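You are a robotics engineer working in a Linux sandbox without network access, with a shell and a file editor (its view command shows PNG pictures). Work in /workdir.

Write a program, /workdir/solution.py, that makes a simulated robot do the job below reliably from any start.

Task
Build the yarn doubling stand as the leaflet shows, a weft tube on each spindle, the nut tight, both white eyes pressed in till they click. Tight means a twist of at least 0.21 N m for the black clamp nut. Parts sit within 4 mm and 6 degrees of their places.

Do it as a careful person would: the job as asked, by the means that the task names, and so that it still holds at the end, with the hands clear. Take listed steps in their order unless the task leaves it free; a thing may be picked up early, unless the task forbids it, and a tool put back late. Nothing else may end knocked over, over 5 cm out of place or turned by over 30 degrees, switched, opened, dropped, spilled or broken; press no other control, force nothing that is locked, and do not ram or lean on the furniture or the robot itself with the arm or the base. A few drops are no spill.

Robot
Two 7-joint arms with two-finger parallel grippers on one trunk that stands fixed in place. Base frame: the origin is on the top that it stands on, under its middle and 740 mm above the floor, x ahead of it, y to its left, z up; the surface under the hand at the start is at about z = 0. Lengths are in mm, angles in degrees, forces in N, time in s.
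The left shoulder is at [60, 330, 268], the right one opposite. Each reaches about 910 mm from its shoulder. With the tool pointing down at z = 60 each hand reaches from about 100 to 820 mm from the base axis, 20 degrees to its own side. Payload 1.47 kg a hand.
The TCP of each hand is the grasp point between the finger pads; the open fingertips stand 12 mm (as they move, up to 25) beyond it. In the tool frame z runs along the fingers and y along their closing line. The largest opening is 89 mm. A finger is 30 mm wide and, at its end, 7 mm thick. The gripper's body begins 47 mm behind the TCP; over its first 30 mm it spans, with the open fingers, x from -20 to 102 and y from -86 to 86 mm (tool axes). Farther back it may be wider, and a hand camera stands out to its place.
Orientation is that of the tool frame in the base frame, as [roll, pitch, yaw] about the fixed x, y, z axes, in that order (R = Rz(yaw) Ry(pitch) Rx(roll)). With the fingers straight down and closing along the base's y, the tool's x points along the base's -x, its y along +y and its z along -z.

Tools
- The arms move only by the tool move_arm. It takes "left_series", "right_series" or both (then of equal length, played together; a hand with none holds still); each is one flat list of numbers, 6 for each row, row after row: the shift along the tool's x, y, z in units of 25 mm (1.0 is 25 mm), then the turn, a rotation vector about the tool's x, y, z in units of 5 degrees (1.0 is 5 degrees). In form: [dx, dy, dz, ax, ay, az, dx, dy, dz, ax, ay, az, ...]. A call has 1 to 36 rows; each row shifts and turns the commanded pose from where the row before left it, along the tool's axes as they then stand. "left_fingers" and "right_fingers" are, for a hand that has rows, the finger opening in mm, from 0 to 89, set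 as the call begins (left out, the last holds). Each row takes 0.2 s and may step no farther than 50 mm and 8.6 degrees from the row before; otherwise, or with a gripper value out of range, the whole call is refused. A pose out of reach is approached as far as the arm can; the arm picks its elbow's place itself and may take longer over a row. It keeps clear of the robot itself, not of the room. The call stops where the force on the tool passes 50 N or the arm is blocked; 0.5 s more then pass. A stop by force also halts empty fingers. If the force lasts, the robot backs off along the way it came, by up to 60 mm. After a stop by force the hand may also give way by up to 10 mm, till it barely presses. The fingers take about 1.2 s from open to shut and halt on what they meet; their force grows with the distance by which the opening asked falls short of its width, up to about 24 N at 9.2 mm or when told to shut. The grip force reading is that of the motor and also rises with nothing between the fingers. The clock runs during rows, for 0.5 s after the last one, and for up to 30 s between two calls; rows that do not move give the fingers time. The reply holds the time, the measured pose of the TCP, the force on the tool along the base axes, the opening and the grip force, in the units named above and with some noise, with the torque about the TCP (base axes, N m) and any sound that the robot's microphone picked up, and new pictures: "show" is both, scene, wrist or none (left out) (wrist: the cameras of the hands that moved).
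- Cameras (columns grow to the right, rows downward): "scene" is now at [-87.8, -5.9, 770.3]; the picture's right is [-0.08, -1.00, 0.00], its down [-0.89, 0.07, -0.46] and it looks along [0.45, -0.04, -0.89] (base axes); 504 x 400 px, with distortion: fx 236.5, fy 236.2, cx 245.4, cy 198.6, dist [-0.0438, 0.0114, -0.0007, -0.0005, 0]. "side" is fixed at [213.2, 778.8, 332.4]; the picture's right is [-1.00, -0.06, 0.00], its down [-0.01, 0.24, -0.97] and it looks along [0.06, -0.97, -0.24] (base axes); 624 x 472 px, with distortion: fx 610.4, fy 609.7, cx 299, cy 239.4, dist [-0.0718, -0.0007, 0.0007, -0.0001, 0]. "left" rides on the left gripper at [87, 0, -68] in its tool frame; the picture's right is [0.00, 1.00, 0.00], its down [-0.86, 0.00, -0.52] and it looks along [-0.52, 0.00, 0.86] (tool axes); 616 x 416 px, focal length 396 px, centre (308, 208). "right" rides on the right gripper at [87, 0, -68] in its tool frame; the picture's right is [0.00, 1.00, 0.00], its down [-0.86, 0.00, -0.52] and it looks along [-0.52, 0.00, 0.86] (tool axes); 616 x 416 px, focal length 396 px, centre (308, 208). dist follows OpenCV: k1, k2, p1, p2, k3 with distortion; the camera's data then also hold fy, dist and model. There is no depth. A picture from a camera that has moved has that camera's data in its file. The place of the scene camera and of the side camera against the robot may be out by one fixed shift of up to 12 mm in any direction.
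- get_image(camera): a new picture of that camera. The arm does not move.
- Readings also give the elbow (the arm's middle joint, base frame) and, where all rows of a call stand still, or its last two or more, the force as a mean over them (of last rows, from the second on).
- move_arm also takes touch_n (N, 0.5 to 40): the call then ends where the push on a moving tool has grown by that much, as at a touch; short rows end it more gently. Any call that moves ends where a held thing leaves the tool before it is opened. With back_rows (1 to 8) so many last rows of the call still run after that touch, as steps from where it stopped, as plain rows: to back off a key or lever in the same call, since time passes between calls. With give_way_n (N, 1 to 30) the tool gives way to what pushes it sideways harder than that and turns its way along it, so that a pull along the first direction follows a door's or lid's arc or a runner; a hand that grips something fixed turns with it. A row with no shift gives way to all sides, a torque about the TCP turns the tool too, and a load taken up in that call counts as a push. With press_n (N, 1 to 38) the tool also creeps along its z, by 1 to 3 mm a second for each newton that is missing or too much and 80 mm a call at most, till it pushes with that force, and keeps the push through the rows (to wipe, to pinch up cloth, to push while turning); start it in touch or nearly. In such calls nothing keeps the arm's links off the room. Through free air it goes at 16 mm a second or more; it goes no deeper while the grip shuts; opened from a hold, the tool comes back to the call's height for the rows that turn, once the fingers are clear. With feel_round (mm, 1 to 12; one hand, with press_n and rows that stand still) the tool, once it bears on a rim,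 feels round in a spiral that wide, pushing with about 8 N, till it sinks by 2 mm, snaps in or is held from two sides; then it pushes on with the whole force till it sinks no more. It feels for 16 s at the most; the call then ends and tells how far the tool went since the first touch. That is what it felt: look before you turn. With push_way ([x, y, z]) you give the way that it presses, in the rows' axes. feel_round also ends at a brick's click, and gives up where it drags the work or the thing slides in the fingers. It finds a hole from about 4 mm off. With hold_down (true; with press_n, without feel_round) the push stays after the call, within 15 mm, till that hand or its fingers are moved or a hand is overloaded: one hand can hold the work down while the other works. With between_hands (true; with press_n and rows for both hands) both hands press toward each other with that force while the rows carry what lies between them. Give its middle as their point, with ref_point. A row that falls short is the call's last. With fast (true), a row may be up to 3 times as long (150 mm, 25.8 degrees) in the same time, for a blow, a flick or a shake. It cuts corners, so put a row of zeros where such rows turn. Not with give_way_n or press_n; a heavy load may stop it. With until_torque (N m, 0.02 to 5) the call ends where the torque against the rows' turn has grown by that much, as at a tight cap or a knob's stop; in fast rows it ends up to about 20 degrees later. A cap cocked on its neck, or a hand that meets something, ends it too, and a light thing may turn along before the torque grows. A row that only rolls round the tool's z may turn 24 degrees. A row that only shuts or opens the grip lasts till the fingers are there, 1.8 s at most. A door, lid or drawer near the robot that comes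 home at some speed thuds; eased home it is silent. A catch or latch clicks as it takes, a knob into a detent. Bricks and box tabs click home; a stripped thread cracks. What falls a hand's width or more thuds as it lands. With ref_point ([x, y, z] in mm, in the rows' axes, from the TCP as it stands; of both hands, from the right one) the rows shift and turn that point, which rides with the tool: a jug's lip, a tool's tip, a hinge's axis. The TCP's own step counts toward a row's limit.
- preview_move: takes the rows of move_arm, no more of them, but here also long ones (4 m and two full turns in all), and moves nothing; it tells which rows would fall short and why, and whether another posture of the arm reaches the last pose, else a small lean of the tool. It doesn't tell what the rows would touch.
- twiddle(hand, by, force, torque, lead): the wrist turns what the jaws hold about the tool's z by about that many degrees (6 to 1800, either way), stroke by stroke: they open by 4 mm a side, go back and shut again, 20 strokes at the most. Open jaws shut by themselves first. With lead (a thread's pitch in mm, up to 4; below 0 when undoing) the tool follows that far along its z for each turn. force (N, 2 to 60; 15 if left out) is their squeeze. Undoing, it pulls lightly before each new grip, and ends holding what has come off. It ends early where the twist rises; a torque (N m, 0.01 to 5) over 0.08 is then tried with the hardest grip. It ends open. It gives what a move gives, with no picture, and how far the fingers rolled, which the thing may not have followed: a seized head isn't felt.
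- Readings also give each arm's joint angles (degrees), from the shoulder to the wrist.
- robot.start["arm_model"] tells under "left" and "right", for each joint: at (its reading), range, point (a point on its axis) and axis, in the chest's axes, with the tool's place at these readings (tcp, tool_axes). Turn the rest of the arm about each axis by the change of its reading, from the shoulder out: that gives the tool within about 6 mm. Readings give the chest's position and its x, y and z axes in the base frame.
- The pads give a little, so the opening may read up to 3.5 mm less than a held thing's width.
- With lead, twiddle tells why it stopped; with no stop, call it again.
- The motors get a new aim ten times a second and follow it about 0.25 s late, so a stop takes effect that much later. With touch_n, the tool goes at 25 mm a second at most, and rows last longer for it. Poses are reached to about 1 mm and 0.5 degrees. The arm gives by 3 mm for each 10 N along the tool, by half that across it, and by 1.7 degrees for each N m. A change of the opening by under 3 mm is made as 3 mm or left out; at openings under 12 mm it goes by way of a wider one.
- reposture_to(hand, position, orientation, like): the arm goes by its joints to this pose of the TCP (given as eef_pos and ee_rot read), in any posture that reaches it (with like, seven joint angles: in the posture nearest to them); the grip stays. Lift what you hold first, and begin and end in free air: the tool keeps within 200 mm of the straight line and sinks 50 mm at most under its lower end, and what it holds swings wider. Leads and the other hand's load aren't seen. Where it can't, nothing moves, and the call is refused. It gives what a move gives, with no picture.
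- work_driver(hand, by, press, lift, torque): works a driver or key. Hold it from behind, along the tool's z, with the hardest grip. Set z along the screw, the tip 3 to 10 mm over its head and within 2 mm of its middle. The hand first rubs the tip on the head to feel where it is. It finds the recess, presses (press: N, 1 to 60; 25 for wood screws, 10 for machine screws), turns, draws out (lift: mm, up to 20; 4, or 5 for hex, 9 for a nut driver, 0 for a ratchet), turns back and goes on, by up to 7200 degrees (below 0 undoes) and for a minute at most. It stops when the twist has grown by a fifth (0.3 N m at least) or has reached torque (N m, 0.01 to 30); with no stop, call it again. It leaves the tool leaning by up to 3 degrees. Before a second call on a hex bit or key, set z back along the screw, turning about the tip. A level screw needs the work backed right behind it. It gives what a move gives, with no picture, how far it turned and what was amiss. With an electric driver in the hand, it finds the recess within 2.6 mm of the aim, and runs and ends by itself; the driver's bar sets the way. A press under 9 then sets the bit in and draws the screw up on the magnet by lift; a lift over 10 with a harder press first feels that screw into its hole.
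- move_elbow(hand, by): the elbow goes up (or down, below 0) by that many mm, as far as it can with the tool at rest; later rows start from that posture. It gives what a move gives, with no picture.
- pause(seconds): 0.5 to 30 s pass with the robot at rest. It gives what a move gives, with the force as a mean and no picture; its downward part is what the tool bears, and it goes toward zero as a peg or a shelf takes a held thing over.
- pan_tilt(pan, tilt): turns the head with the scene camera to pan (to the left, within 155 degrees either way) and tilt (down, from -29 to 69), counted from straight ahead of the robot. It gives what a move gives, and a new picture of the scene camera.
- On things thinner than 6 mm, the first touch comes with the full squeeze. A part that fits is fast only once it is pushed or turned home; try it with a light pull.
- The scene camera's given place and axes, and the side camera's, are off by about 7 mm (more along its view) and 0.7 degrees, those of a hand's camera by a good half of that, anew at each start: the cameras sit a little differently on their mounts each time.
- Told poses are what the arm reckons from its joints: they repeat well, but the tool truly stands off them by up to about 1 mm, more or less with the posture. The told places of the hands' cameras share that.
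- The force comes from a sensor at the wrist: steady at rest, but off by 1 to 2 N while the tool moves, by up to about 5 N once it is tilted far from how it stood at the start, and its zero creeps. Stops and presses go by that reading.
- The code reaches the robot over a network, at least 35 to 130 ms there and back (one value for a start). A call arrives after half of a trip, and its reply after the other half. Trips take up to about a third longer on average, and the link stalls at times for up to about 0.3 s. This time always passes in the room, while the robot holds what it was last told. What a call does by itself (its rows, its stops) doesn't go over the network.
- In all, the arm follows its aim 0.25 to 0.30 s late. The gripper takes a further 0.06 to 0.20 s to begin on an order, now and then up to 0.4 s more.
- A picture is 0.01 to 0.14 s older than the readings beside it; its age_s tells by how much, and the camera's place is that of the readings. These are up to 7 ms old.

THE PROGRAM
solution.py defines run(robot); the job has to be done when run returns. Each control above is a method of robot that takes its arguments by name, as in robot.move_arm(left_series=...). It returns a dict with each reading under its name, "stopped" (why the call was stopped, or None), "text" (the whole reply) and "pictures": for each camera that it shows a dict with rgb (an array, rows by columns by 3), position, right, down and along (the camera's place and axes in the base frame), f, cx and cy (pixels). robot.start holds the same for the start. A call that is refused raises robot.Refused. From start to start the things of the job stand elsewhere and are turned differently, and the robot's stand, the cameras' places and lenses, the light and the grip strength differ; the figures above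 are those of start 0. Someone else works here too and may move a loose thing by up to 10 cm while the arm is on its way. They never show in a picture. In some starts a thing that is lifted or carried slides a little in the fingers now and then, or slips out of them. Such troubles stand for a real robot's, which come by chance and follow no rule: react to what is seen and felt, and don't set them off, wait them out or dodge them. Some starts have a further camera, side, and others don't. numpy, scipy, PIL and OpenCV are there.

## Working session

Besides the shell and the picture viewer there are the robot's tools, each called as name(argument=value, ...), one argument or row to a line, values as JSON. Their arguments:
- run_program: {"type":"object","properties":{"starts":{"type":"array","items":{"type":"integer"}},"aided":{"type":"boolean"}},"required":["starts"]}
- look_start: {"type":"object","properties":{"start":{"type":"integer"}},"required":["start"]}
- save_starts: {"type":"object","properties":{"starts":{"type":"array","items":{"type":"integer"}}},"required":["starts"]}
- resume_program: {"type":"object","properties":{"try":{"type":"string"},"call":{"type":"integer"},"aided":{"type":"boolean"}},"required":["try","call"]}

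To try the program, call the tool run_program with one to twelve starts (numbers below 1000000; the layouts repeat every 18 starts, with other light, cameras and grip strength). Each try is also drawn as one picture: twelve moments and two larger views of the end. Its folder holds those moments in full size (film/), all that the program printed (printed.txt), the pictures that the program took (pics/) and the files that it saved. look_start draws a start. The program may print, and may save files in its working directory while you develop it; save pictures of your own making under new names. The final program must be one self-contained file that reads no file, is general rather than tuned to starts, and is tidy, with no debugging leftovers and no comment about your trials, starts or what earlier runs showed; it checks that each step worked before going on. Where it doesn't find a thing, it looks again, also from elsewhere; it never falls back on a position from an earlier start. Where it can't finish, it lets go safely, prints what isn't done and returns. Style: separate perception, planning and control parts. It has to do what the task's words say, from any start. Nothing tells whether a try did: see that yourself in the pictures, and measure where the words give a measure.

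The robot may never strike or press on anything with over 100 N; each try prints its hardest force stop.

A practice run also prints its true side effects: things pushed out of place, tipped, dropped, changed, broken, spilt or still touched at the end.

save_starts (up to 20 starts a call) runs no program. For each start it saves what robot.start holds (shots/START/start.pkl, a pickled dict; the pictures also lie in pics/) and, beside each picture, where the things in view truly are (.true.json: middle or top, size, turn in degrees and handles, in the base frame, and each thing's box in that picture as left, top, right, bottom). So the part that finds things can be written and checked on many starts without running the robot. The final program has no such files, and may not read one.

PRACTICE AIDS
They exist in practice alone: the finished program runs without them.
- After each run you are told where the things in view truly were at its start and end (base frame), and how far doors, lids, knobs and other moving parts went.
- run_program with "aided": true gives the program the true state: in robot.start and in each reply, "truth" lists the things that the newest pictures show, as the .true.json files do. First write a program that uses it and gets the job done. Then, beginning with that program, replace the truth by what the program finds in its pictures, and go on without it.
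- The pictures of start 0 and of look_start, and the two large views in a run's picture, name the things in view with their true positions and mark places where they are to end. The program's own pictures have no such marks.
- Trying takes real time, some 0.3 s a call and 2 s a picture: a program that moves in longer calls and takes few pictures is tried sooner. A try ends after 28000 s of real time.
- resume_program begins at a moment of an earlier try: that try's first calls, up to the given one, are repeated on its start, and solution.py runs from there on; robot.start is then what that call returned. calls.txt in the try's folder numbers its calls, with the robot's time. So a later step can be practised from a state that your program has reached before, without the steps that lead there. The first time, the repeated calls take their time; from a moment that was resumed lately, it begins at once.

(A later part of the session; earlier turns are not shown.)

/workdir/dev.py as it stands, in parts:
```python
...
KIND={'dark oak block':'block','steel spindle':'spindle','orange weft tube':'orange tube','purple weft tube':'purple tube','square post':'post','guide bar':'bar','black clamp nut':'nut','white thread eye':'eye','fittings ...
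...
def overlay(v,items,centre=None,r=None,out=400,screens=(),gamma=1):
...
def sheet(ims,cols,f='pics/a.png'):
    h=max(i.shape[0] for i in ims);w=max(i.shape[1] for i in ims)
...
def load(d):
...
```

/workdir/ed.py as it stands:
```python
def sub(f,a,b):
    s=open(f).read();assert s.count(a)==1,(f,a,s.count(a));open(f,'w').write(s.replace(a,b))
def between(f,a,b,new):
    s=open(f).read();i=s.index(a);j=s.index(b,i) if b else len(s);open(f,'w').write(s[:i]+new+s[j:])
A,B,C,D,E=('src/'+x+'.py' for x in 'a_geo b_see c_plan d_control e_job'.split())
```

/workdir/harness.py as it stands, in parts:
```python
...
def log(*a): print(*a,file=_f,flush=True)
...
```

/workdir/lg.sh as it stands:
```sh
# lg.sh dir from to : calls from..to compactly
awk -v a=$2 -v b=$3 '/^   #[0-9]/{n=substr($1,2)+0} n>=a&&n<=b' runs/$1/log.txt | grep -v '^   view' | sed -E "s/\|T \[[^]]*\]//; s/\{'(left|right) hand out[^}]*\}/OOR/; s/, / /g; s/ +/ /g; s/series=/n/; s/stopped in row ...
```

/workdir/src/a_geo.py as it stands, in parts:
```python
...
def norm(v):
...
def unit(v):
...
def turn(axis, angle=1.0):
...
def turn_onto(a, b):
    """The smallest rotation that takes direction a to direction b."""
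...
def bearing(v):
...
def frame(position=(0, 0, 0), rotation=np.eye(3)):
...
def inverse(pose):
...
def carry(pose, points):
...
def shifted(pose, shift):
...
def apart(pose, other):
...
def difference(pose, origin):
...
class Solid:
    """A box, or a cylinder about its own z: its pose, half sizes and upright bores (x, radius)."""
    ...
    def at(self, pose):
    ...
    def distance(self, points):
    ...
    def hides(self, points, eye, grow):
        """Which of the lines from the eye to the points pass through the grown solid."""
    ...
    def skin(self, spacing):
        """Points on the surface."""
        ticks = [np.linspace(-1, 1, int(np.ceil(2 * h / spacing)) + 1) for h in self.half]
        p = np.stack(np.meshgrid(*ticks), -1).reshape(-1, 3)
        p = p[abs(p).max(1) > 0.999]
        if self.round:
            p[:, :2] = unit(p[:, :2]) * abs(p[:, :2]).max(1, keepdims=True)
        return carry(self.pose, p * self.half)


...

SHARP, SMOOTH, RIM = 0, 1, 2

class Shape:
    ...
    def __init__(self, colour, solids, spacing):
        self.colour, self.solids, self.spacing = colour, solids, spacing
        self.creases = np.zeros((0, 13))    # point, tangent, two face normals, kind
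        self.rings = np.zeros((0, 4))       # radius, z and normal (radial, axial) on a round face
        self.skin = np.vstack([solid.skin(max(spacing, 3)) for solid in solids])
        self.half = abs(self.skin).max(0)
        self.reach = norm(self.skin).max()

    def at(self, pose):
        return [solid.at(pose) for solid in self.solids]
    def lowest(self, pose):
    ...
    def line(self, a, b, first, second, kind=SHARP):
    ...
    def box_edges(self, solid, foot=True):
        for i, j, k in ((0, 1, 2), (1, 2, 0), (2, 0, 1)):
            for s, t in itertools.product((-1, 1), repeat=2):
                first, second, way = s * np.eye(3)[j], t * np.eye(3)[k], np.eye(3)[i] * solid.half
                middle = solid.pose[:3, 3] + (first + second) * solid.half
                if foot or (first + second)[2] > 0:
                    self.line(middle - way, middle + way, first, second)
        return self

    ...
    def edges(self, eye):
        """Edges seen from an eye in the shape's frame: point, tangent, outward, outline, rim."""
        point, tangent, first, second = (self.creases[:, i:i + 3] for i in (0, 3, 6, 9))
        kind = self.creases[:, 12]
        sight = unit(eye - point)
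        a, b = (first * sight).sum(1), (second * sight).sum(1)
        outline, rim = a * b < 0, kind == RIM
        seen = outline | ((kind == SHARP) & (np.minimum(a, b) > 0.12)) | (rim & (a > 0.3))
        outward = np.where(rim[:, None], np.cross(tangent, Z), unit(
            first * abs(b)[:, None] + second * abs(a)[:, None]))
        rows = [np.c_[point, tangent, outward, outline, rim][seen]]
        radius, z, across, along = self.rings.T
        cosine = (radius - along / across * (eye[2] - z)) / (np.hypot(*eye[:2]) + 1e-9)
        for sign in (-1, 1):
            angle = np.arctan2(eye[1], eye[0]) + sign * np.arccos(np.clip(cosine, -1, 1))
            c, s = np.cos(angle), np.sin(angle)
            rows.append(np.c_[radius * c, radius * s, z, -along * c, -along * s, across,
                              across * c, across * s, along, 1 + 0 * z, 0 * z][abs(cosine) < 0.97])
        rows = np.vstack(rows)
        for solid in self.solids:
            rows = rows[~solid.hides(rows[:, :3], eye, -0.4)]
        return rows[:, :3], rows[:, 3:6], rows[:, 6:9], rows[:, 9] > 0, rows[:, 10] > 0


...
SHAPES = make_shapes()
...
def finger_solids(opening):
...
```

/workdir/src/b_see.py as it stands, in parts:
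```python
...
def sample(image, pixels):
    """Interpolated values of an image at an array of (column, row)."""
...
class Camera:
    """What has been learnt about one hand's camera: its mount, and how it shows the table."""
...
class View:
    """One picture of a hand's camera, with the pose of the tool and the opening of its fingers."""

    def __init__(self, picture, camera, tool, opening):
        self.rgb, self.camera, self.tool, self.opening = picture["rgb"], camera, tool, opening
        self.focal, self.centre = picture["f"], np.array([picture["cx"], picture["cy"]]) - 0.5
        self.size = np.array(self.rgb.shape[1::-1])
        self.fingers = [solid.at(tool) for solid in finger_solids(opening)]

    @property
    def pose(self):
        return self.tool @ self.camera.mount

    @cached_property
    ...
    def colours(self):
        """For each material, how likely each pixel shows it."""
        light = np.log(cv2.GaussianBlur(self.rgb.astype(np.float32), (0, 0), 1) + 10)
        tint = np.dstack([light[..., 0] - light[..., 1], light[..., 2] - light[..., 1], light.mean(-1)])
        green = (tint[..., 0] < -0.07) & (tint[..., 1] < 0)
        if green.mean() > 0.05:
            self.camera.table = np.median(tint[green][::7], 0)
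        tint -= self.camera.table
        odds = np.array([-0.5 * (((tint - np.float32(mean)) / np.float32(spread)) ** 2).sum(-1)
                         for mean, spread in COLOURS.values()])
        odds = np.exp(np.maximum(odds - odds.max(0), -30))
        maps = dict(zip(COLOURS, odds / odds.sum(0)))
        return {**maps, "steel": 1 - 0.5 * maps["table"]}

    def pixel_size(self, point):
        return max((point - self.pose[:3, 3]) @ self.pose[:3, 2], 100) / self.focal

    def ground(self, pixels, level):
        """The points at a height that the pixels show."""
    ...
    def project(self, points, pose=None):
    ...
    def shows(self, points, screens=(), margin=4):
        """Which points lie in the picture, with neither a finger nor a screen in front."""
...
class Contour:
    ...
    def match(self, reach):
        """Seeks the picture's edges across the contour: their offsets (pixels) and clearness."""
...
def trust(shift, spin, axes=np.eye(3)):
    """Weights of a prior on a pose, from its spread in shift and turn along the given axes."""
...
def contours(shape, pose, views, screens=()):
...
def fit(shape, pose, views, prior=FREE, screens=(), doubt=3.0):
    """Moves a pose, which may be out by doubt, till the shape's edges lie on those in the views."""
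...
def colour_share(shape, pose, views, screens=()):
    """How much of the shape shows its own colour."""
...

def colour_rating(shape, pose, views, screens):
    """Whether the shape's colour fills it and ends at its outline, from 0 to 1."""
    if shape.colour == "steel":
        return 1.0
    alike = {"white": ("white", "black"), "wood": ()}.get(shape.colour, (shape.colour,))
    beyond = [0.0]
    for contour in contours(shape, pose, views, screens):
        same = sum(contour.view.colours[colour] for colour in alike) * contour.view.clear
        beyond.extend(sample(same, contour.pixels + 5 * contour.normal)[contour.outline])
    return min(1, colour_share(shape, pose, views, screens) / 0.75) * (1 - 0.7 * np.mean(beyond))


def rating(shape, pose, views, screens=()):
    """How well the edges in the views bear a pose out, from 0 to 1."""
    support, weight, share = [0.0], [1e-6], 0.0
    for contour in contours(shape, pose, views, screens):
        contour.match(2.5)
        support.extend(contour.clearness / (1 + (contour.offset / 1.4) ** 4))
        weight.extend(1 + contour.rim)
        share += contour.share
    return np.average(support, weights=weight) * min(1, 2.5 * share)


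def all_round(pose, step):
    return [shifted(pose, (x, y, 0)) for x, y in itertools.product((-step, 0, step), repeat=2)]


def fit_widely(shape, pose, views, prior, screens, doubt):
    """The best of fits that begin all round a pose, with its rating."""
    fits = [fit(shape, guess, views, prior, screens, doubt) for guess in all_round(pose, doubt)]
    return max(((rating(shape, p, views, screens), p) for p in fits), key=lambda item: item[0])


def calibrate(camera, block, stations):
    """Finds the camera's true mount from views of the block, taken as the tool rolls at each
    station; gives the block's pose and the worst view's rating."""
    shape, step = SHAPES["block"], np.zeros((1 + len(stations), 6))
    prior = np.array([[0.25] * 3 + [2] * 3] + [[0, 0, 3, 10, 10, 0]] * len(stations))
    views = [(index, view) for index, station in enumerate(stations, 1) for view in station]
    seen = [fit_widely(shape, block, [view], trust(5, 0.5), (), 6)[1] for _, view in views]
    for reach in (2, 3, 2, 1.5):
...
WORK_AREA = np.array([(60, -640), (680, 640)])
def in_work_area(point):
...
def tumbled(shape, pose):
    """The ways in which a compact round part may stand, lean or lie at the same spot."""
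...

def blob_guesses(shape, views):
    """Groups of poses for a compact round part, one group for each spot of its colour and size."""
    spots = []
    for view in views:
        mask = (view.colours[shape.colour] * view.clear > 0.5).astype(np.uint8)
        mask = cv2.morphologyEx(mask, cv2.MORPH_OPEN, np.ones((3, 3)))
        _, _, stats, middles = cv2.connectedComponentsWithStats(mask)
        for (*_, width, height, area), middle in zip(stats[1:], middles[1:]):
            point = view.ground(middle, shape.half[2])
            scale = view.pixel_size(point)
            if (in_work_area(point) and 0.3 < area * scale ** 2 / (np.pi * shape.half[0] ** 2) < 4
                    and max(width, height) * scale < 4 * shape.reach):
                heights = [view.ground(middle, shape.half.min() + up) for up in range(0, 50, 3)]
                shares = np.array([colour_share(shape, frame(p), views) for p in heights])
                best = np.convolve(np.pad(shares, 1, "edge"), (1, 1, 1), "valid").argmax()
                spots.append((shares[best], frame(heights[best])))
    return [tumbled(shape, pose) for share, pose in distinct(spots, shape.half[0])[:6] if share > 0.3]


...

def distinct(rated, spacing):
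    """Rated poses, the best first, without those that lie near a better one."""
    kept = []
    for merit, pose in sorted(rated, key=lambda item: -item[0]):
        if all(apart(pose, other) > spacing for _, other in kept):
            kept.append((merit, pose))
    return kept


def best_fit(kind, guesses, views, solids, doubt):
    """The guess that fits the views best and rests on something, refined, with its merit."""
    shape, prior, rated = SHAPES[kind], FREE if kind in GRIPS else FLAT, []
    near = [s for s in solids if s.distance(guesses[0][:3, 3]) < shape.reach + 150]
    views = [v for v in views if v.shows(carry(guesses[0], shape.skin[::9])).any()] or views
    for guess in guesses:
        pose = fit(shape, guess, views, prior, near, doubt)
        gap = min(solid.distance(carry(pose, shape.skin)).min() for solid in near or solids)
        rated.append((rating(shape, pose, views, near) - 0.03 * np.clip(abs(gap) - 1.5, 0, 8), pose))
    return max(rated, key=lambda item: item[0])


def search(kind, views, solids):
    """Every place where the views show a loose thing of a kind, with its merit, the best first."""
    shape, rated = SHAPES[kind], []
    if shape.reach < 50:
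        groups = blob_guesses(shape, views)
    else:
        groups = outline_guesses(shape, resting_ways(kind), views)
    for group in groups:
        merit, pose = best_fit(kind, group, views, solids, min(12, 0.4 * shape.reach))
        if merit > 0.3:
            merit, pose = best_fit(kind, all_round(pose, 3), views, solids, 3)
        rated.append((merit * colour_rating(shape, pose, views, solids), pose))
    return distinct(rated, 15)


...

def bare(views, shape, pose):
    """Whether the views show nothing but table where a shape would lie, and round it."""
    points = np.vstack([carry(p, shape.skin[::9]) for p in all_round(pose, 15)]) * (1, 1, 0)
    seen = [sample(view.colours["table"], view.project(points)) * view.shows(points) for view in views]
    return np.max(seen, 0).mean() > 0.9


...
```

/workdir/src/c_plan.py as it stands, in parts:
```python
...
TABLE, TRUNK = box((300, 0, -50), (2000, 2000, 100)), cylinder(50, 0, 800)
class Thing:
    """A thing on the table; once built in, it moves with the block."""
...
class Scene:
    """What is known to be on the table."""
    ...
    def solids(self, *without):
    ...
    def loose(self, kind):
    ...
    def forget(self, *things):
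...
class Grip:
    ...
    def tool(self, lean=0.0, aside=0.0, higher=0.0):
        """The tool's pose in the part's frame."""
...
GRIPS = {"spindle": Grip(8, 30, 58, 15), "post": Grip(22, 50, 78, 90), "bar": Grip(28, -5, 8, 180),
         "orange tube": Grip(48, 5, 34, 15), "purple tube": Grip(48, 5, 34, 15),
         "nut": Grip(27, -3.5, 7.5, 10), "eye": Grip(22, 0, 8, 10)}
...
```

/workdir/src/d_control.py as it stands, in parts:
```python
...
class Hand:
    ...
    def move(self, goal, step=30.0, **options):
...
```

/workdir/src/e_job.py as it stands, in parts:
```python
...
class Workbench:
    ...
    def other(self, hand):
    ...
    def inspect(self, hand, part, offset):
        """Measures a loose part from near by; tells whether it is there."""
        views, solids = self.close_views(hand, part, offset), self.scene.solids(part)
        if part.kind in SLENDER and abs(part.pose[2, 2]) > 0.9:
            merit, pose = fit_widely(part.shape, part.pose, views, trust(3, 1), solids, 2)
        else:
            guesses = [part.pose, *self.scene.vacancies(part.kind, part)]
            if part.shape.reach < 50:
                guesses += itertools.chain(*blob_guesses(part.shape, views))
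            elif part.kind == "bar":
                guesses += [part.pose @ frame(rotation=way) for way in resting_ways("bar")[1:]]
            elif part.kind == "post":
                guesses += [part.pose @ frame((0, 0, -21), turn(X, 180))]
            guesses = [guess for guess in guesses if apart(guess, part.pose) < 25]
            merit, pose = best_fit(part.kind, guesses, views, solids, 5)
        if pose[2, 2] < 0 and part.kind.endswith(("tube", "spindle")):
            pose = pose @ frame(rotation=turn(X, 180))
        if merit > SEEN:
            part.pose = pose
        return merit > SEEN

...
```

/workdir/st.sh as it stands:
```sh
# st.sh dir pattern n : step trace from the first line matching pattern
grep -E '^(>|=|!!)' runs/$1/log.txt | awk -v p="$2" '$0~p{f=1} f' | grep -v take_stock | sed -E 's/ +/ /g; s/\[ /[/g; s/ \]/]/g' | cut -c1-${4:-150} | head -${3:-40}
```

```bash
cd /workdir && sh st.sh 013_start56 'install.*spindle' 200 | sed -n '11,19p'; sh st.sh 013_start60 'install.*nut' 200 | grep -v sight_block| head -24;  python sv.py 4 013_start56:32z,33z 013_start52:61z,62z 013_start60:89z,90z,101z,140z
```

```text
= push_home #78 v26 True [-0.4 0. -0.2] F[0.5 0.2 0.7]
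= sits #86 v28 True r0.62 [0.3 -0. 0.3 0.1 0.2 -0.] spindle [275.4 29.3 72.5] tilt 0.2 err [-0.6 0.3 0.5] tilt 0
> install #86 spindle 0
= inspect #90 v30 True r0.78 spindle [376.8 225.7 68.8] tilt 0.3 err [-0.2 0.7 0.8] tilt 0
> pick #90
= close_in #102 v31 r0.79 lean 0 open 14 spindle [376.7 225.5 68.8] tilt 0.2 err [-1.3 -0.5 0.8] tilt 0
= check_hold #103 v32 [0.3 0.1 54.3] [0.4 -0.2] r0.75 w8.1 err [-1. -0.3 0.7] tilt 0
= check_hold #105 v33 [0.1 0. 54.2] [-0.1 -0.] r0.52 w8.1 err [0. -0.3 10.9] tilt 0
= check_hold #107 v34 [0.2 -0. 54.3] [0.1 -0.1] r0.65 w8.1 err [0.3 -0.2 10.7] tilt 0
> install #262 nut 0
= inspect #266 v75 True r0.85 nut [298.1 -308.7 13.3] tilt 0.3 err [0.1 0.3 -0.7] tilt 0
> pick #266
= close_in #276 v76 r0.83 lean 0 open 14 nut [298. -308.6 13.4] tilt 0.4 err [-0. 0.4 -0.6] tilt 0
= check_hold #277 v77 [-0. 0. 21.6] [0.2 0.2] r0.79 w26.0 err [-0.2 0.5 -0.5] tilt 0
= check_hold #279 v78 [-0. 0. 21.6] [0.3 0.2] r0.80 w26.0 err [-0.8 0.6 -0.3] tilt 0
= check_hold #281 v79 [-0. 0. 21.6] [0.3 0.3] r0.65 w26.0 err [-0.2 0.5 -0.3] tilt 1
= check_hold #306 v90 [-0. -0.1 21.6] [-0. 0.2] r0.05 w25.6 err [1.5 1.3 -3.4] tilt 2
= check_hold #329 v101 [-0.9 -0. 21.6] [-0.5 0.3] r0.23 w25.6 err [1.5 1.3 -8.7] tilt 2
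> let_go #355
> put_down #357
> install #363 nut 1
= sits #388 v125 False r0.09 [-10.2 132.6 -206.4 -0.2 0.2 -115.5] nut [268. 33.3 4.1] tilt 0.3 err [1. 3.3 -3.9] tilt 0
= inspect #393 v127 True r0.83 nut [267.5 30.1 8.3] tilt 0.2 err [0.5 0.1 0.3] tilt 0
> pick #393
= close_in #401 v128 r0.86 lean 0 open 14 nut [267.4 29.7 8.3] tilt 0.2 err [0.4 -0.3 0.3] tilt 0
= check_hold #402 v129 [-0.2 -0.2 21.2] [0. 0.1] r0.64 w27.5 err [0.3 -0.1 0.3] tilt 0
= check_hold #404 v130 [-0.2 -0.1 21.2] [0.1 0.2] r0.77 w27.5 err [0.2 -0.4 0.4] tilt 0
= check_hold #406 v131 [-0.2 -0.1 21.2] [-0.1 0.1] r0.82 w27.5 err [-0.1 -0.9 0.7] tilt 0
= line_up #406 v131 r0.80 bar [280.4 -99.6 194.9] tilt 0.1 err [0.4 -0.6 -0.1] tilt 0
= check_hold #408 v132 [-0.2 -0.1 21.3] [-0.2 0.2] r0.83 w27.5 err [0. 0.3 -0.1] tilt 0
= enter #409 v132 True [0.1 -1.1 6.7] F[0.1 0.2 0.9]
= push_home #410 v132 True [0. -1. 6.7] F[0.2 0.2 0.7]
> tighten #410 nut
```

View /workdir/pics/a.png

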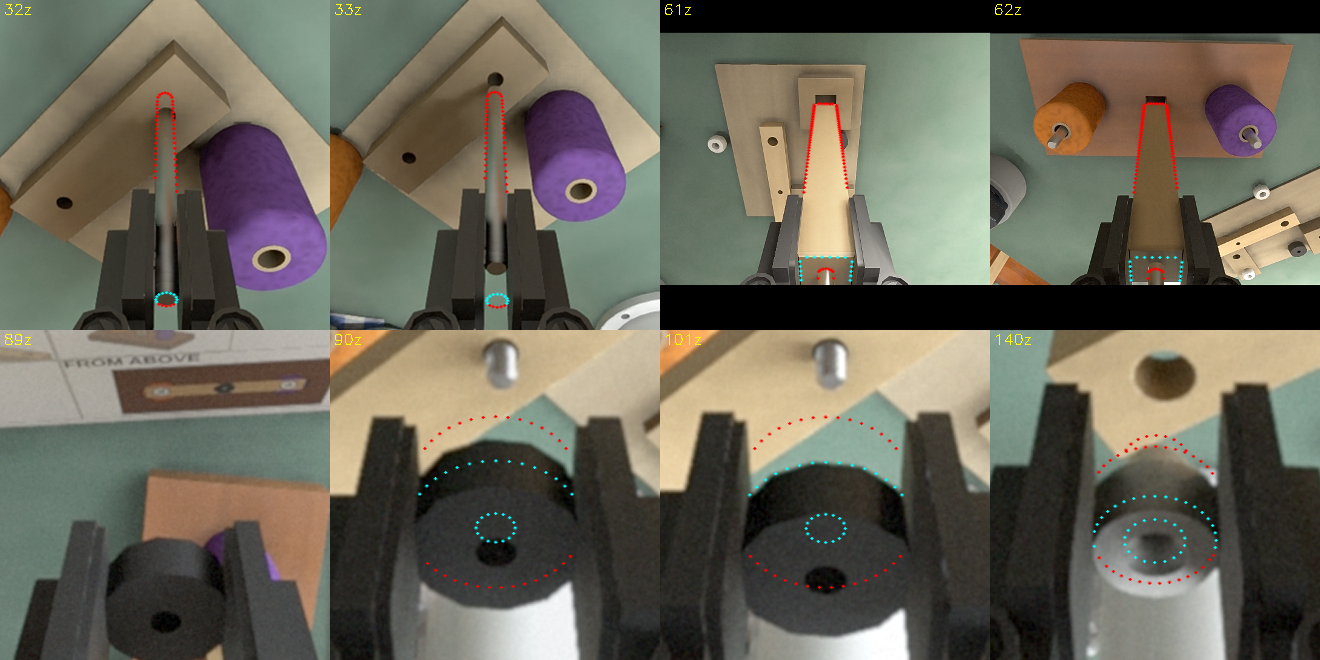

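```bash
cd /workdir && sh st.sh 013_start60 'install.*nut' 200 | sed -n '7,16p'; sh st.sh 013_start51 'slipped' 60 | grep -v sight_block| head -16; sh lg.sh 013_start51 100 108 | tail -6; python sv.py 3 013_start60:79,80,81 013_start51:$(grep 'view.*inspect' runs/013_start51/log.txt | tail -2 | awk '{print $2}' | paste -sd,) 013_start56:$(grep 'view.*inspect' runs/013_start56/log.txt | tail -1 | awk '{print $2}')
```

```text
= check_hold #281 v79 [-0. 0. 21.6] [0.3 0.3] r0.65 w26.0 err [-0.2 0.5 -0.3] tilt 1
> sight_block #283
= check_hold #306 v90 [-0. -0.1 21.6] [-0. 0.2] r0.05 w25.6 err [1.5 1.3 -3.4] tilt 2
> sight_block #309
= check_hold #329 v101 [-0.9 -0. 21.6] [-0.5 0.3] r0.23 w25.6 err [1.5 1.3 -8.7] tilt 2
> sight_block #331
!! SETBACK #355 sight_block the block was not found
> let_go #355
> put_down #357
> install #363 nut 1
!! SETBACK #107 line_up the spindle slipped out of the fingers
> let_go #107
> install #109 spindle 1
= sits #120 v38 False r0.14 [136. 201.4 -3.8 0. -0.2 89.8] spindle [371.8 265.9 68.2] tilt 0.2 err [116.8 82.9 64.2] tilt 90
> survey #120 0
= inspect #138 v46 False r-0.16 spindle [398.6 99.2 3.9] tilt 87.5 err [5.6 61.2 -68.1] tilt 0
> survey #138 1
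= inspect #156 v54 False r0.36 spindle [255.6 181.3 3.5] tilt 88.0 err [0.6 -1.7 -0.5] tilt 90
> survey #156 2
> survey #169 3
= inspect #188 v68 False r-0.05 spindle [331.2 -196.4 3.8] tilt 87.1 err [-61.8 -234.4 -68.2] tilt 0
!! SETBACK #188 install no loose spindle was found
> let_go #188
> install #190 spindle 2
= sits #200 v73 False r0.15 [136.3 201.5 -3.8 0. -0.2 89.8] spindle [371.8 265.9 68.2] tilt 0.2 err [116.8 82.9 64.2] tilt 90
= inspect #206 v75 True r0.48 spindle [331.7 -198.9 6.7] tilt 89.3 err [-61.3 -236.9 -65.3] tilt 0
= check_hold #105 v33 [-0.7 -0.2 53.9] [-0.1 0.1] r0.70 w8.1 err [-0.1 0.2 0. ] tilt 0
 #106 230.0 l n9 [254.2 92.1 170.7] F [0.1 -0.1 0.5] w 0.0 STOP 8: the held thing left the tool [-179.8 0.1 -51.8] [ 51 -28 0 154 0 55 -1]
 #107 231.4 l fingers=21.1 n1 [254.3 92.1 170.7] F [0.1 -0.2 0.6] w 20.7 [-179.8 0.1 -51.8] [ 51 -28 0 154 0 55 -1]
!! SETBACK #107 line_up the spindle slipped out of the fingers
> let_go #107
 #108 233.2 l n6 [253.9 92.1 216.2] F [0.2 -0.4 0.7] w 20.7 [-179.8 0.0 -51.8] [ 50 -32 0 148 0 64 -1]
```

View /workdir/pics/a.png

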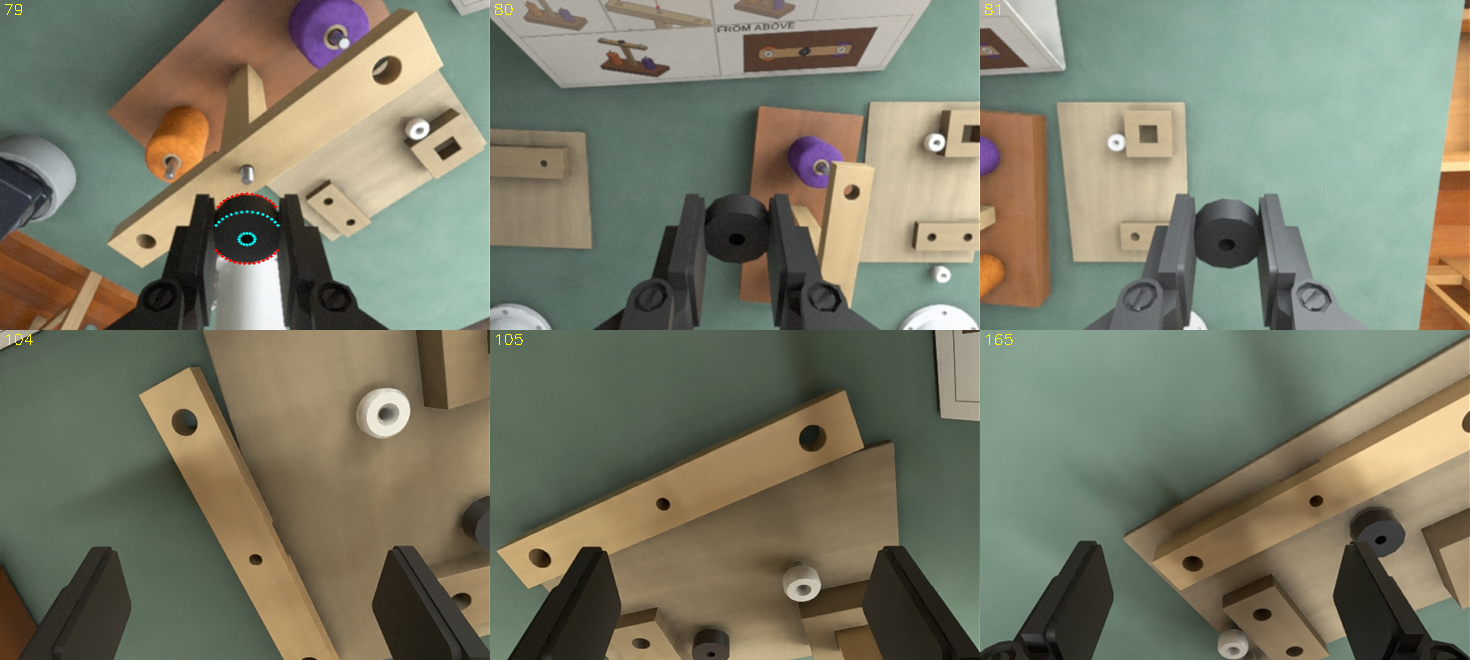

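```bash
cd /workdir && grep 'view.*survey' runs/013_start56/log.txt | head -3; grep 'view.*survey' runs/013_start52/log.txt | head -6 | tail -2; grep -E '^= inspect' runs/013_start52/log.txt | tail -2 | cut -c1-120;python sv.py 3 013_start51:48,53,54 013_start56:$(grep 'view.*survey' runs/013_start56/log.txt | head -2 | awk '{print $2}' | paste -sd,) 013_start52:77
```

```text
   view 75 left survey
   view 76 left survey
   view 77 left survey
   view 77 right survey
   view 78 right survey
= inspect #485 v147 True r0.67 post [274.1 -30.1 112.6] tilt 0.0 err [ 0.1 -0.1 -0.4] tilt 0
= inspect #568 v176 True r0.74 post [273.6 -29.6 112.5] tilt 0.1 err [ 0.6  0.4 -0.5] tilt 0
```

View /workdir/pics/a.png

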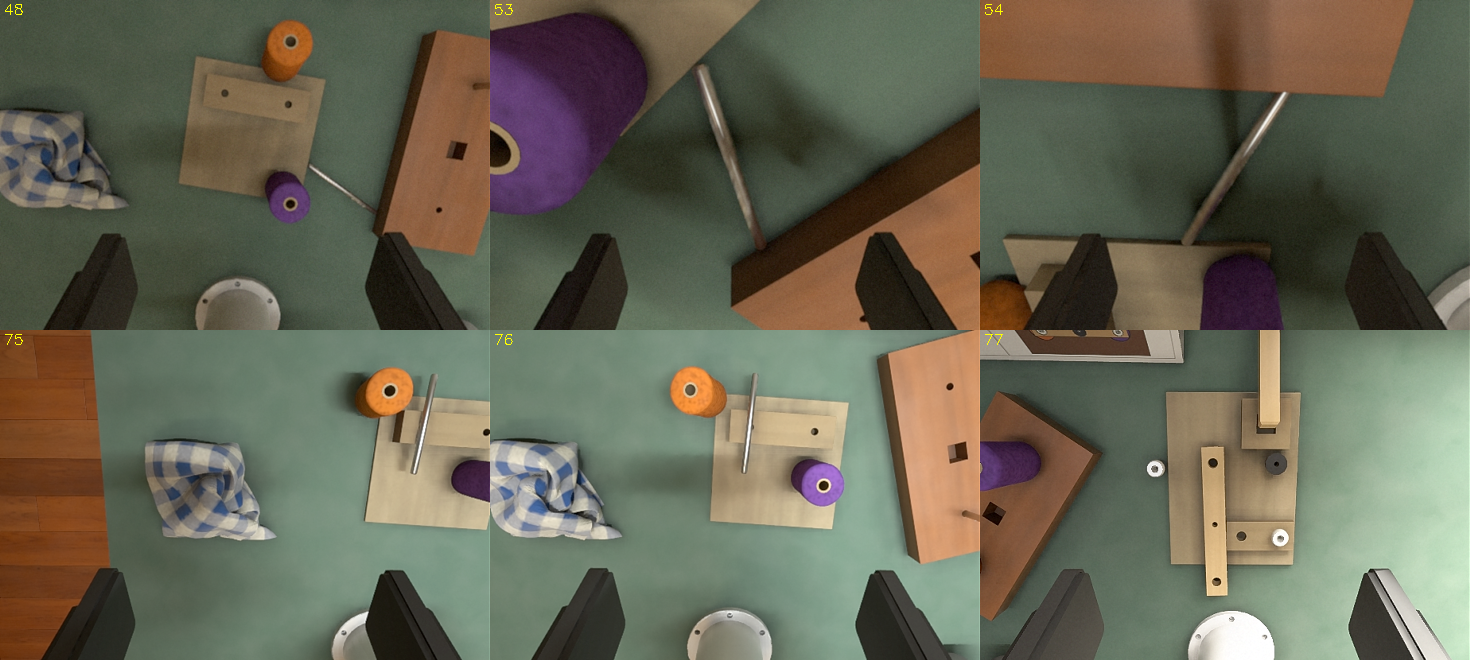

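```bash
cd /workdir && cat >> dev.py <<'E'
def run_views(d):
    t,R=pickle.load(open('runs/'+d+'/rec.pkl','rb'));cams={'left':Camera(),'right':Camera()}
    def get(i):
        r=R[i];c=dict(r['pic']);c['rgb']=cv2.imdecode(c['rgb'],1);cam=cams[r['side']];cam.mount=[x for x in R if x['side']==r['side']][-1]['mount'];v=View(c,cam,frame(r['p'],r['R']),r['w']);v.rec=r;return v
    for s in cams: get([i for i,r in enumerate(R) if r['side']==s][8]).colours
    return R,get
def run_scene(d,n,after=False):
    S=pickle.load(open('runs/%s/scenes.pkl'%d,'rb'));S=S[min(k for k in S if k>=n) if after else max(k for k in S if k<=n)];sc=Scene([]);sc.things=[Thing(k,P) for k,P,b in S[0]]
    for t,x in zip(sc.things,S[0]):t.built=x[2]
    sc.fixtures=[TABLE]+[Solid(*x) for x in S[1][1:]];return sc
E
cat > t5.py <<'E'
exec(open('dev.py').read())
R,get=run_views('013_start60');sc=run_scene('013_start60',281);v=get(79);ims=[]
for k in ('block','bar'):
    t=[t for t in sc.things if t.kind==k][0];scr=sc.solids(t)+SHAPES['nut'].at(v.tool@v.rec['hold'])
    p=fit(t.shape,t.pose,[v],trust((5,5,.5),(.02,.02,3)),scr);print(k,rating(t.shape,t.pose,[v],scr),rating(t.shape,p,[v],scr),difference(p,t.pose),bearing(t.pose[:3,0]),t.pose[:3,3])
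    ims.append(overlay(v,[(t.shape,p)],out=616,screens=scr))
sheet(ims,2)
E
python t5.py; sh st.sh 013_start60 'install.*bar' 16 | tail -7
```

```text
block 0.0540978149081446 0.11285116435929203 [0.31 1.08 0.04 0.   0.   3.16] 174.91114044393646 [ 282.31 -100.47   17.03]
bar 0.831092236281013 0.8357017527194878 [-0.2   0.06  0.18 -0.    0.   -0.01] 175.47130811376533 [280.44 -99.39 195.  ]
= enter #253 v71 True [0.4 0.3 5.] F[0.1 -0.7 -0.4]
= push_home #254 v71 True [1. 1.1 -0.] F[-0.1 -0.8 0.6]
= sits #262 v73 True r0.89 [0.4 0.6 -0.1 0.1 0. -0.3] bar [280.4 -99.4 195.] tilt 0.1 err [0.4 -0.4 -0.] tilt 0
> install #262 nut 0
= inspect #266 v75 True r0.85 nut [298.1 -308.7 13.3] tilt 0.3 err [0.1 0.3 -0.7] tilt 0
> pick #266
= close_in #276 v76 r0.83 lean 0 open 14 nut [298. -308.6 13.4] tilt 0.4 err [-0. 0.4 -0.6] tilt 0
```

View /workdir/pics/a.png

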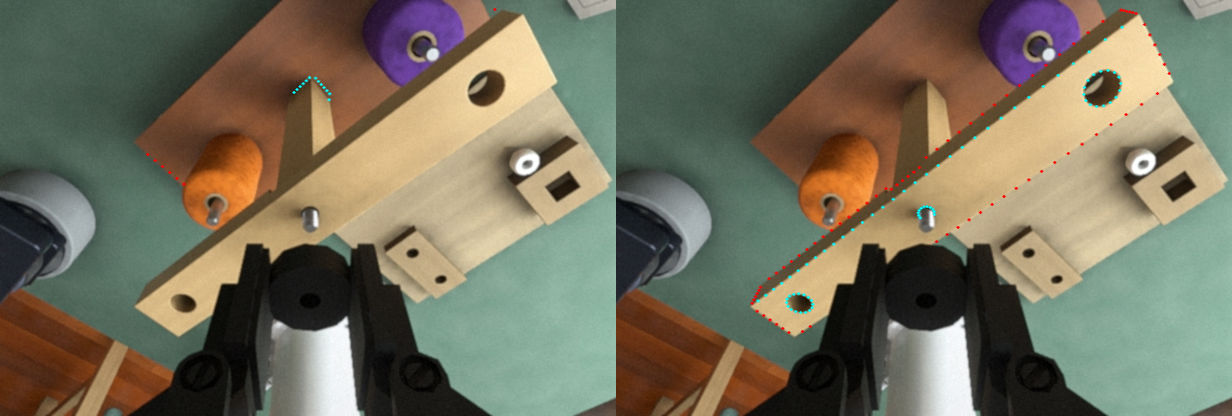

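```bash
cd /workdir && cat >> t5.py <<'E'
t=[t for t in sc.things if t.kind=='block'][0];e=t.shape.edges(carry(inverse(t.pose),v.pose[:3,3]));P=carry(t.pose,e[0]);print(len(P),carry(inverse(t.pose),v.pose[:3,3]))
for s in sc.solids(t):
    n=s.hides(P,v.pose[:3,3],-.3).sum()
    if n:print(n,s.pose[:3,3],s.half)
E
python t5.py | tail -n +3
```

```text
121 [-53.19 -69.51 326.06]
8 [ 362.03 -107.     72.11] [ 4.   4.  58.8]
3 [ 362.03 -107.     72.11] [ 2.8  2.8 60. ]
10 [202.5  -92.78  72.14] [ 4.   4.  58.8]
4 [202.5  -92.78  72.14] [ 2.8  2.8 60. ]
16 [ 361.75 -108.12   71.12] [24. 24. 34.]
16 [ 361.75 -108.12   71.12] [20.  20.  37.5]
23 [200.89 -91.83  71.33] [24. 24. 34.]
22 [200.89 -91.83  71.33] [20.  20.  37.5]
20 [ 280.26 -100.11  102.07] [11.  11.  88.8]
18 [ 280.26 -100.11  102.07] [10. 10. 90.]
38 [280.44 -99.39 197.5 ] [100.   14.    5.5]
10 [225.01 -95.   195.03] [44.4 14.   8. ]
25 [ 335.87 -103.78  194.97] [44.4 14.   8. ]
```

```bash
cd /workdir && python - <<'E'
exec(open('ed.py').read())
sub(A,'SHARP, SMOOTH, RIM = 0, 1, 2','''# Kinds of edge: a crease, one that shows only in outline, a hole's rim, one that always shows.
SHARP, SMOOTH, RIM, BRINK = range(4)''')
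sub(A,'self.line(middle - way, middle + way, first, second)','self.line(middle - way, middle + way, first, second, SHARP if foot else BRINK)')
sub(A,'''        seen = outline | ((kind == SHARP) & (np.minimum(a, b) > 0.12)) | (rim & (a > 0.3))''','''        seen = outline | (np.minimum(a, b) > np.array([0.12, 1, 0.3, 0])[kind.astype(int)])''')
sub(A,'''        self.reach = norm(self.skin).max()
''','''        self.reach = norm(self.skin).max()
        self.lengthwise = np.eye(3)[self.half.argmax()]
''')
sub(B,'''    """One picture of a hand's camera, with the pose of the tool and the opening of its fingers."""

    def __init__(self, picture, camera, tool, opening):
        self.rgb, self.camera, self.tool, self.opening = picture["rgb"], camera, tool, opening
''','''    """One picture of a hand's camera, with the pose of the tool and what is in the camera's way."""

    def __init__(self, picture, camera, tool, opening, load=()):
        self.rgb, self.camera, self.tool = picture["rgb"], camera, tool
''')
sub(B,'for solid in finger_solids(opening)]\n','for solid in (*finger_solids(opening), *load)]\n')
sub(B,'''"steel": 1 - 0.5 * maps["table"]}''','''"steel": maps["white"] + maps["black"]}''')
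sub(B,'''    def pixel_size(self''','''    def unexplained(self, solids):
        """Zero along the edges of the boxes among the solids, else one."""
        mask = np.ones(self.rgb.shape[:2], np.float32)
        for solid in solids:
            corners = solid.skin(np.inf)
            if not solid.round and (carry(inverse(self.pose), corners)[:, 2] > 50).all():
                pixels = self.project(corners).round().astype(int).tolist()
                for a, bit in itertools.product(range(8), (1, 2, 4)):
                    cv2.line(mask, pixels[a], pixels[a ^ bit], 0, 5)
        return mask

    def pixel_size(self''')
sub(A,'''int(np.ceil(2 * h / spacing)) + 1)''','''max(int(np.ceil(2 * h / spacing)), 1) + 1)''')
between(B,'def colour_rating','def all_round','''def colour_rating(shape, pose, views, screens):
    """Whether the shape's colour fills it and ends at its outline, from 0 to 1."""
    alike = {"white": ("white", "black"), "wood": ()}.get(shape.colour, (shape.colour,))
    beyond, full = [0.0], 0.25 if shape.colour == "steel" else 0.75
    for contour in contours(shape, pose, views, screens):
        same = sum(contour.view.colours[colour] for colour in alike) * contour.view.clear
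        beyond.extend(sample(same, contour.pixels + 5 * contour.normal)[contour.outline])
    return min(1, colour_share(shape, pose, views, screens) / full) * (1 - 0.7 * np.mean(beyond))


def rating(shape, pose, views, screens=(), way=None):
    """How well the edges in the views bear a pose out, from 0 to 1. Given a way, those edges count
    most that a shift along it would move."""
    support, weight, share = [0.0], [1e-6], 0.0
    for contour in contours(shape, pose, views, screens):
        contour.match(2.5)
        support.extend(contour.clearness / (1 + (contour.offset / 1.4) ** 4))
        weight.extend((1 + contour.rim) * (1 if way is None else 0.05 + contour.across(pose, way) ** 2))
        share += contour.share
    return np.average(support, weights=weight) * min(1, 2.5 * share)


def slid(shape, pose, views, screens, way, span=18):
    """The few poses along a way at which the views bear a shape out best."""
    poses = [shifted(pose, step * way) for step in np.linspace(-span, span, 49)]
    return [p for _, p in distinct([(rating(shape, p, views, screens, way), p) for p in poses], 2)[:3]]


def track(shape, pose, view, screens):
    """The pose of a held part, which may have slid between the pads."""
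    views, (across, _, along) = [view], view.tool[:3, :3].T
    stayed = fit(shape, pose, views, trust((1, 1, 0.3), (1, 2, 1), view.tool), screens, 1.5)
    rated = [(rating(shape, stayed, views, screens, along) + 0.12 - 0.1 * apart(stayed, pose), stayed)]
    for way, spread, unlikely in ((along, (0.3, 1, 3), 0), (across, (3, 1, 0.3), 0.05)):
        for guess in slid(shape, pose, views, screens, way):
            moved = fit(shape, guess, views, trust(spread, (1, 2, 1), view.tool), screens, 1)
            rated.append((rating(shape, moved, views, screens, along) - unlikely, moved))
    return max(rated, key=lambda item: item[0])[1]


''')
between(B,'def blob_guesses','def distinct','''def gaps(points, solids):
    return np.min([solid.distance(points) for solid in solids], 0)


def blob_guesses(shape, views, solids):
    """Groups of poses for a compact round part, one group for each spot of its colour and size."""
    spots = []
    for view in views:
        mask = (view.colours[shape.colour] * view.clear > 0.5).astype(np.uint8)
        mask = cv2.morphologyEx(mask, cv2.MORPH_OPEN, np.ones((3, 3)))
        _, _, stats, middles = cv2.connectedComponentsWithStats(mask)
        for (*_, width, height, area), middle in zip(stats[1:], middles[1:]):
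            ray = np.array([view.ground(middle, shape.half.min() + up) for up in range(0, 220, 3)])
            scale = np.array([view.pixel_size(point) for point in ray])
            size, gap = area * scale ** 2 / (np.pi * shape.half[0] ** 2), gaps(ray, solids)
            ray = ray[in_work_area(ray) & (size > 0.3) & (size < 4) & (gap > 2) & (gap < shape.reach + 5)
                      & (max(width, height) * scale < 4 * shape.reach)]
            if len(ray):
                shares = np.array([colour_share(shape, frame(point), views, solids) for point in ray])
                best = np.convolve(np.pad(shares, 1, "edge"), (1, 2, 1), "valid").argmax()
                spots.append((shares[best], frame(ray[best])))
    return [tumbled(shape, pose) for share, pose in distinct(spots, shape.half[0])[:6] if share > 0.3]


def resting_ways(kind):
    """The turns with which a long or flat thing can lie, its length along x."""
    if kind in ("post", "spindle"):
        return [turn(Y, 90)] + [turn(Y, -90)] * (kind == "post")
    if kind == "bar":
        return [turn(X, roll) for roll in (0, 90, 180, 270)]
    return [turn(Z, yaw) for yaw in {"block": (0,), "weft board": (0, 90, 180, 270)}.get(kind, (0, 180))]


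def propped(shape, spot, eye, solids):
    """The frames, x along it, in which a long part that an eye sees at a spot can rest on the solids."""
    length, radius = shape.half.max(), shape.half.min()
    levels = radius + np.array(list(itertools.product(range(0, 130, 3), repeat=2)))
    rays = carry(spot, [-length * X, length * X]) - eye
    ends = eye + rays * ((levels - eye[2]) / rays[:, 2])[..., None]
    middles, axes = ends.mean(1), unit(ends[:, 1] - ends[:, 0])
    gap = gaps(middles + np.linspace(-length, length, 20)[:, None, None] * axes, solids) - radius
    misfit = np.max([-gap.min(0), gap[:10].min(0), gap[10:].min(0)], 0)
    kept = []
    for i in np.argsort(misfit + 0.02 * levels.sum(1)):
        if misfit[i] < 2.5 and all(norm(levels[i] - levels[j]) > 14 for j in kept):
            kept.append(i)
    return [frame(middles[i], turn_onto(spot[:3, 0], axes[i]) @ spot[:3, :3]) for i in kept[:6]]


def outline_spots(half, top, colour, view, solids, step=2.0):
    """Rated places for a rectangle of a colour, from a map of a view at the height of its top."""
    ticks = np.arange(-int(norm(half) / step) - 2, int(norm(half) / step) + 3) * step
    patch = np.stack(np.meshgrid(ticks, ticks), -1)
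    corners = view.ground(view.size * ((0, 0), (0, 1), (1, 0), (1, 1)), top)[:, :2]
    low, high = np.maximum(corners.min(0), WORK_AREA[0]), np.minimum(corners.max(0), WORK_AREA[1])
    if (high - low < 50).any():
        return
    grid = np.stack(np.meshgrid(*map(np.arange, low, high, (step, step)), [top]), -1)[:, :, 0]
    pixels = view.project(grid)
    valid = sample(view.clear, pixels) * ((pixels > 3) & (pixels < view.size - 4)).all(-1)
    light = cv2.GaussianBlur(np.log(sample(view.smooth, pixels) + 0.02), (0, 0), 0.7)
    dx, dy = (cv2.Sobel(light, -1, *order, scale=1 / 8) for order in ((1, 0), (0, 1)))
    grain = ((dx + 1j * dy) ** 2).sum(-1) / ((dx ** 2 + dy ** 2).sum(-1) + 0.006)
    grain *= valid * sample(view.unexplained(solids), pixels)
    grain *= gaps(grid, [solid for solid in solids if solid.half[2] > 45]) > 0
    colour = sample(view.colours[colour], pixels) * valid + 0.7 * (1 - valid)
    for yaw in np.arange(0, 180, 3.0):
        beyond = abs(patch @ turn(Z, yaw)[:2, :2]) - half
        rim = np.maximum(1 - abs(beyond.max(-1)) / step, 0) * np.sign(beyond[..., 0] - beyond[..., 1])
        inside = beyond.max(-1) < 0
        along = np.float32((grain * np.exp(-2j * np.radians(yaw))).real)
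        score = (cv2.filter2D(along, -1, np.float32(rim / abs(rim).sum()), borderType=0)
                 * cv2.filter2D(colour, -1, np.float32(inside / inside.sum())))
        peak = np.unravel_index(score.argmax(), score.shape)
        yield score[peak], frame(grid[peak], turn(Z, yaw)), view.pose[:3, 3]


def outline_guesses(kind, views, solids):
    """Groups of poses for a long or flat thing, one group for each spot with its outline."""
    shape, ways = SHAPES[kind], [frame(rotation=way) for way in resting_ways(kind)]
    half = abs(ways[0][:2, :3]) @ shape.half
    top = carry(ways[0], shape.solids[0].skin(np.inf))[:, 2].max() - shape.lowest(ways[0])
    spots = [spot for view in views for spot in outline_spots(half, top, shape.colour, view, solids)]
    for _, spot, eye in distinct([spot for spot in spots if spot[0] > 0.08], 10)[:6]:
        if kind in GRIPS:
            rests = [rest @ frame(-shape.half.min() * Z) for rest in propped(shape, spot, eye, solids)]
        else:
            rests = [shifted(spot, -top * Z)]
        if rests:
            yield [rest @ shifted(way, -shape.lowest(way) * Z) for rest in rests for way in ways]


''')
between(B,'def distinct','def best_fit','''def distinct(rated, spacing):
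    """Items that begin with a merit and a pose, the best first, without those near a better one."""
    kept = []
    for item in sorted(rated, key=lambda item: -item[0]):
        if all(apart(item[1], other[1]) > spacing for other in kept):
            kept.append(item)
    return kept


''')
between(B,'def search(','def bare','''def polish(kind, pose, views, solids):
    """The best fit in the close neighbourhood of a pose, with its merit."""
    shape = SHAPES[kind]
    if kind in GRIPS and shape.reach > 50:
        pose = slid(shape, pose, views, solids, pose[:3, :3] @ shape.lengthwise, 30)[0]
    return best_fit(kind, all_round(pose, 3), views, solids, 3)


def search(kind, views, solids, riders=()):
    """Every place where the views show a thing of a kind, with its merit, the best first. Riders are
    solids that stand on it, in its frame."""
    shape, rated = SHAPES[kind], []
    groups = blob_guesses(shape, views, solids) if shape.reach < 50 else outline_guesses(kind, views, solids)
    for group in groups:
        screens = solids + [rider.at(group[0]) for rider in riders]
        merit, pose = best_fit(kind, group, views, screens, min(12, 0.4 * shape.reach))
        if merit > 0.25:
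            merit, pose = polish(kind, pose, views, screens)
        rated.append((merit * colour_rating(shape, pose, views, screens), pose))
    return distinct(rated, 15)


def search_at(kind, poses, views, solids):
    """How well the views show a part that stands at each of the poses, the best first."""
    fits = [fit_widely(SHAPES[kind], pose, views, trust(1, 0.5), solids, 2) for pose in poses]
    return distinct([item for item in fits if looks_like(SHAPES[kind], item[1], views, solids)], 15)


''')
sub(B,'''def colour_rating(''','''def looks_like(shape, pose, views, screens):
    """Whether a standing part has its colour; wood and steel take on that of their surroundings."""
    return shape.colour in ("wood", "steel") or colour_share(shape, pose, views, screens) > 0.25


def colour_rating(''')
sub(B,'''        gap = min(solid.distance(carry(pose, shape.skin)).min() for solid in near or solids)
''','''        gap = gaps(carry(pose, shape.skin), near or solids).min() if kind in GRIPS else 0
''')
sub(E,'blob_guesses(part.shape, views))','blob_guesses(part.shape, views, solids))')
E
cat > t8.py <<'E'
# slide tracker test
exec(open('dev.py').read())
from collections import defaultdict
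rng=np.random.default_rng(0);S=defaultdict(list);t0=time.time();n=0
for d in sys.argv[1:]:
    R,get=run_views(d);last=None
    for i,r in enumerate(R):
        if 'hold' not in r: continue
        k=r['tag'][5:];v=get(i);sc=run_scene(d,r['call']);P=v.tool@r['hold']
        if R[i-1]['tag']=='close_in':org=P
        sc.forget(*[t for t in sc.loose(k) if apart(t.pose,org)<10]);scr=sc.solids()
        tr=[np.array(t['centre']) for t in r['truth'] if KIND.get(t['name'])==k]
        e0=min((norm(P[:3,3]-c) for c in tr),default=0)
        if e0>2.5:
            Q=track(SHAPES[k],P,v,scr)
            if last!=k: print(d[-2:],i,k,'real slide',min(((Q[:3,3]-c).round(1) for c in tr),key=norm),difference(inverse(v.tool)@Q,r['hold']).round(1))
            last=k;continue
        for name,s in (('0',(0,0,0)),('z',(0,0,rng.choice([-1,1])*rng.uniform(1,12))),('x',(rng.choice([-1,1])*rng.uniform(1,8),0,0))):
            Q=track(SHAPES[k],v.tool@shifted(r['hold'],s),v,scr);e=difference(inverse(v.tool)@Q,r['hold']);S[k[-4:],name].append(norm(e[:3]));n+=1
            if norm(e[:3])>1 and name!='x':print(d[-2:],i,k,np.round(s,1),e.round(1))
for k in sorted(set(k for k,_ in S)): print(k,*['%s med %.2f p90 %.2f max %.1f |'%(m,*np.percentile(S[k,m],(50,90,100))) for m in '0zx'])
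print((time.time()-t0)/n)
E
(timeout 560 python t8.py 013_start52 013_start59 013_start36 > o1.txt 2>&1 &  timeout 560 python t8.py 013_start60 013_start56 013_start57 >o2.txt 2>&1; wait); cat o1.txt o2.txt | cut -c1-150
```

```text
Traceback (most recent call last):
  File "/workdir/t8.py", line 19, in <module>
    Q=track(SHAPES[k],v.tool@shifted(r['hold'],s),v,scr);e=difference(inverse(v.tool)@Q,r['hold']);S[k[-4:],name].append(norm(e[:3]));n+=1
  File "/workdir/src/b_see.py", line 242, in track
    rated = [(rating(shape, stayed, views, screens, along) + 0.12 - 0.1 * apart(stayed, pose), stayed)]
              ~~~~~~^^^^^^^^^^^^^^^^^^^^^^^^^^^^^^^^^^^^^^
  File "/workdir/src/b_see.py", line 227, in rating
    weight.extend((1 + contour.rim) * (1 if way is None else 0.05 + contour.across(pose, way) ** 2))
                                                                    ^^^^^^^^^^^^^^
AttributeError: 'Contour' object has no attribute 'across'
Traceback (most recent call last):
  File "/workdir/t8.py", line 19, in <module>
    Q=track(SHAPES[k],v.tool@shifted(r['hold'],s),v,scr);e=difference(inverse(v.tool)@Q,r['hold']);S[k[-4:],name].append(norm(e[:3]));n+=1
  File "/workdir/src/b_see.py", line 242, in track
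    rated = [(rating(shape, stayed, views, screens, along) + 0.12 - 0.1 * apart(stayed, pose), stayed)]
              ~~~~~~^^^^^^^^^^^^^^^^^^^^^^^^^^^^^^^^^^^^^^
  File "/workdir/src/b_see.py", line 227, in rating
    weight.extend((1 + contour.rim) * (1 if way is None else 0.05 + contour.across(pose, way) ** 2))
                                                                    ^^^^^^^^^^^^^^
AttributeError: 'Contour' object has no attribute 'across'
```

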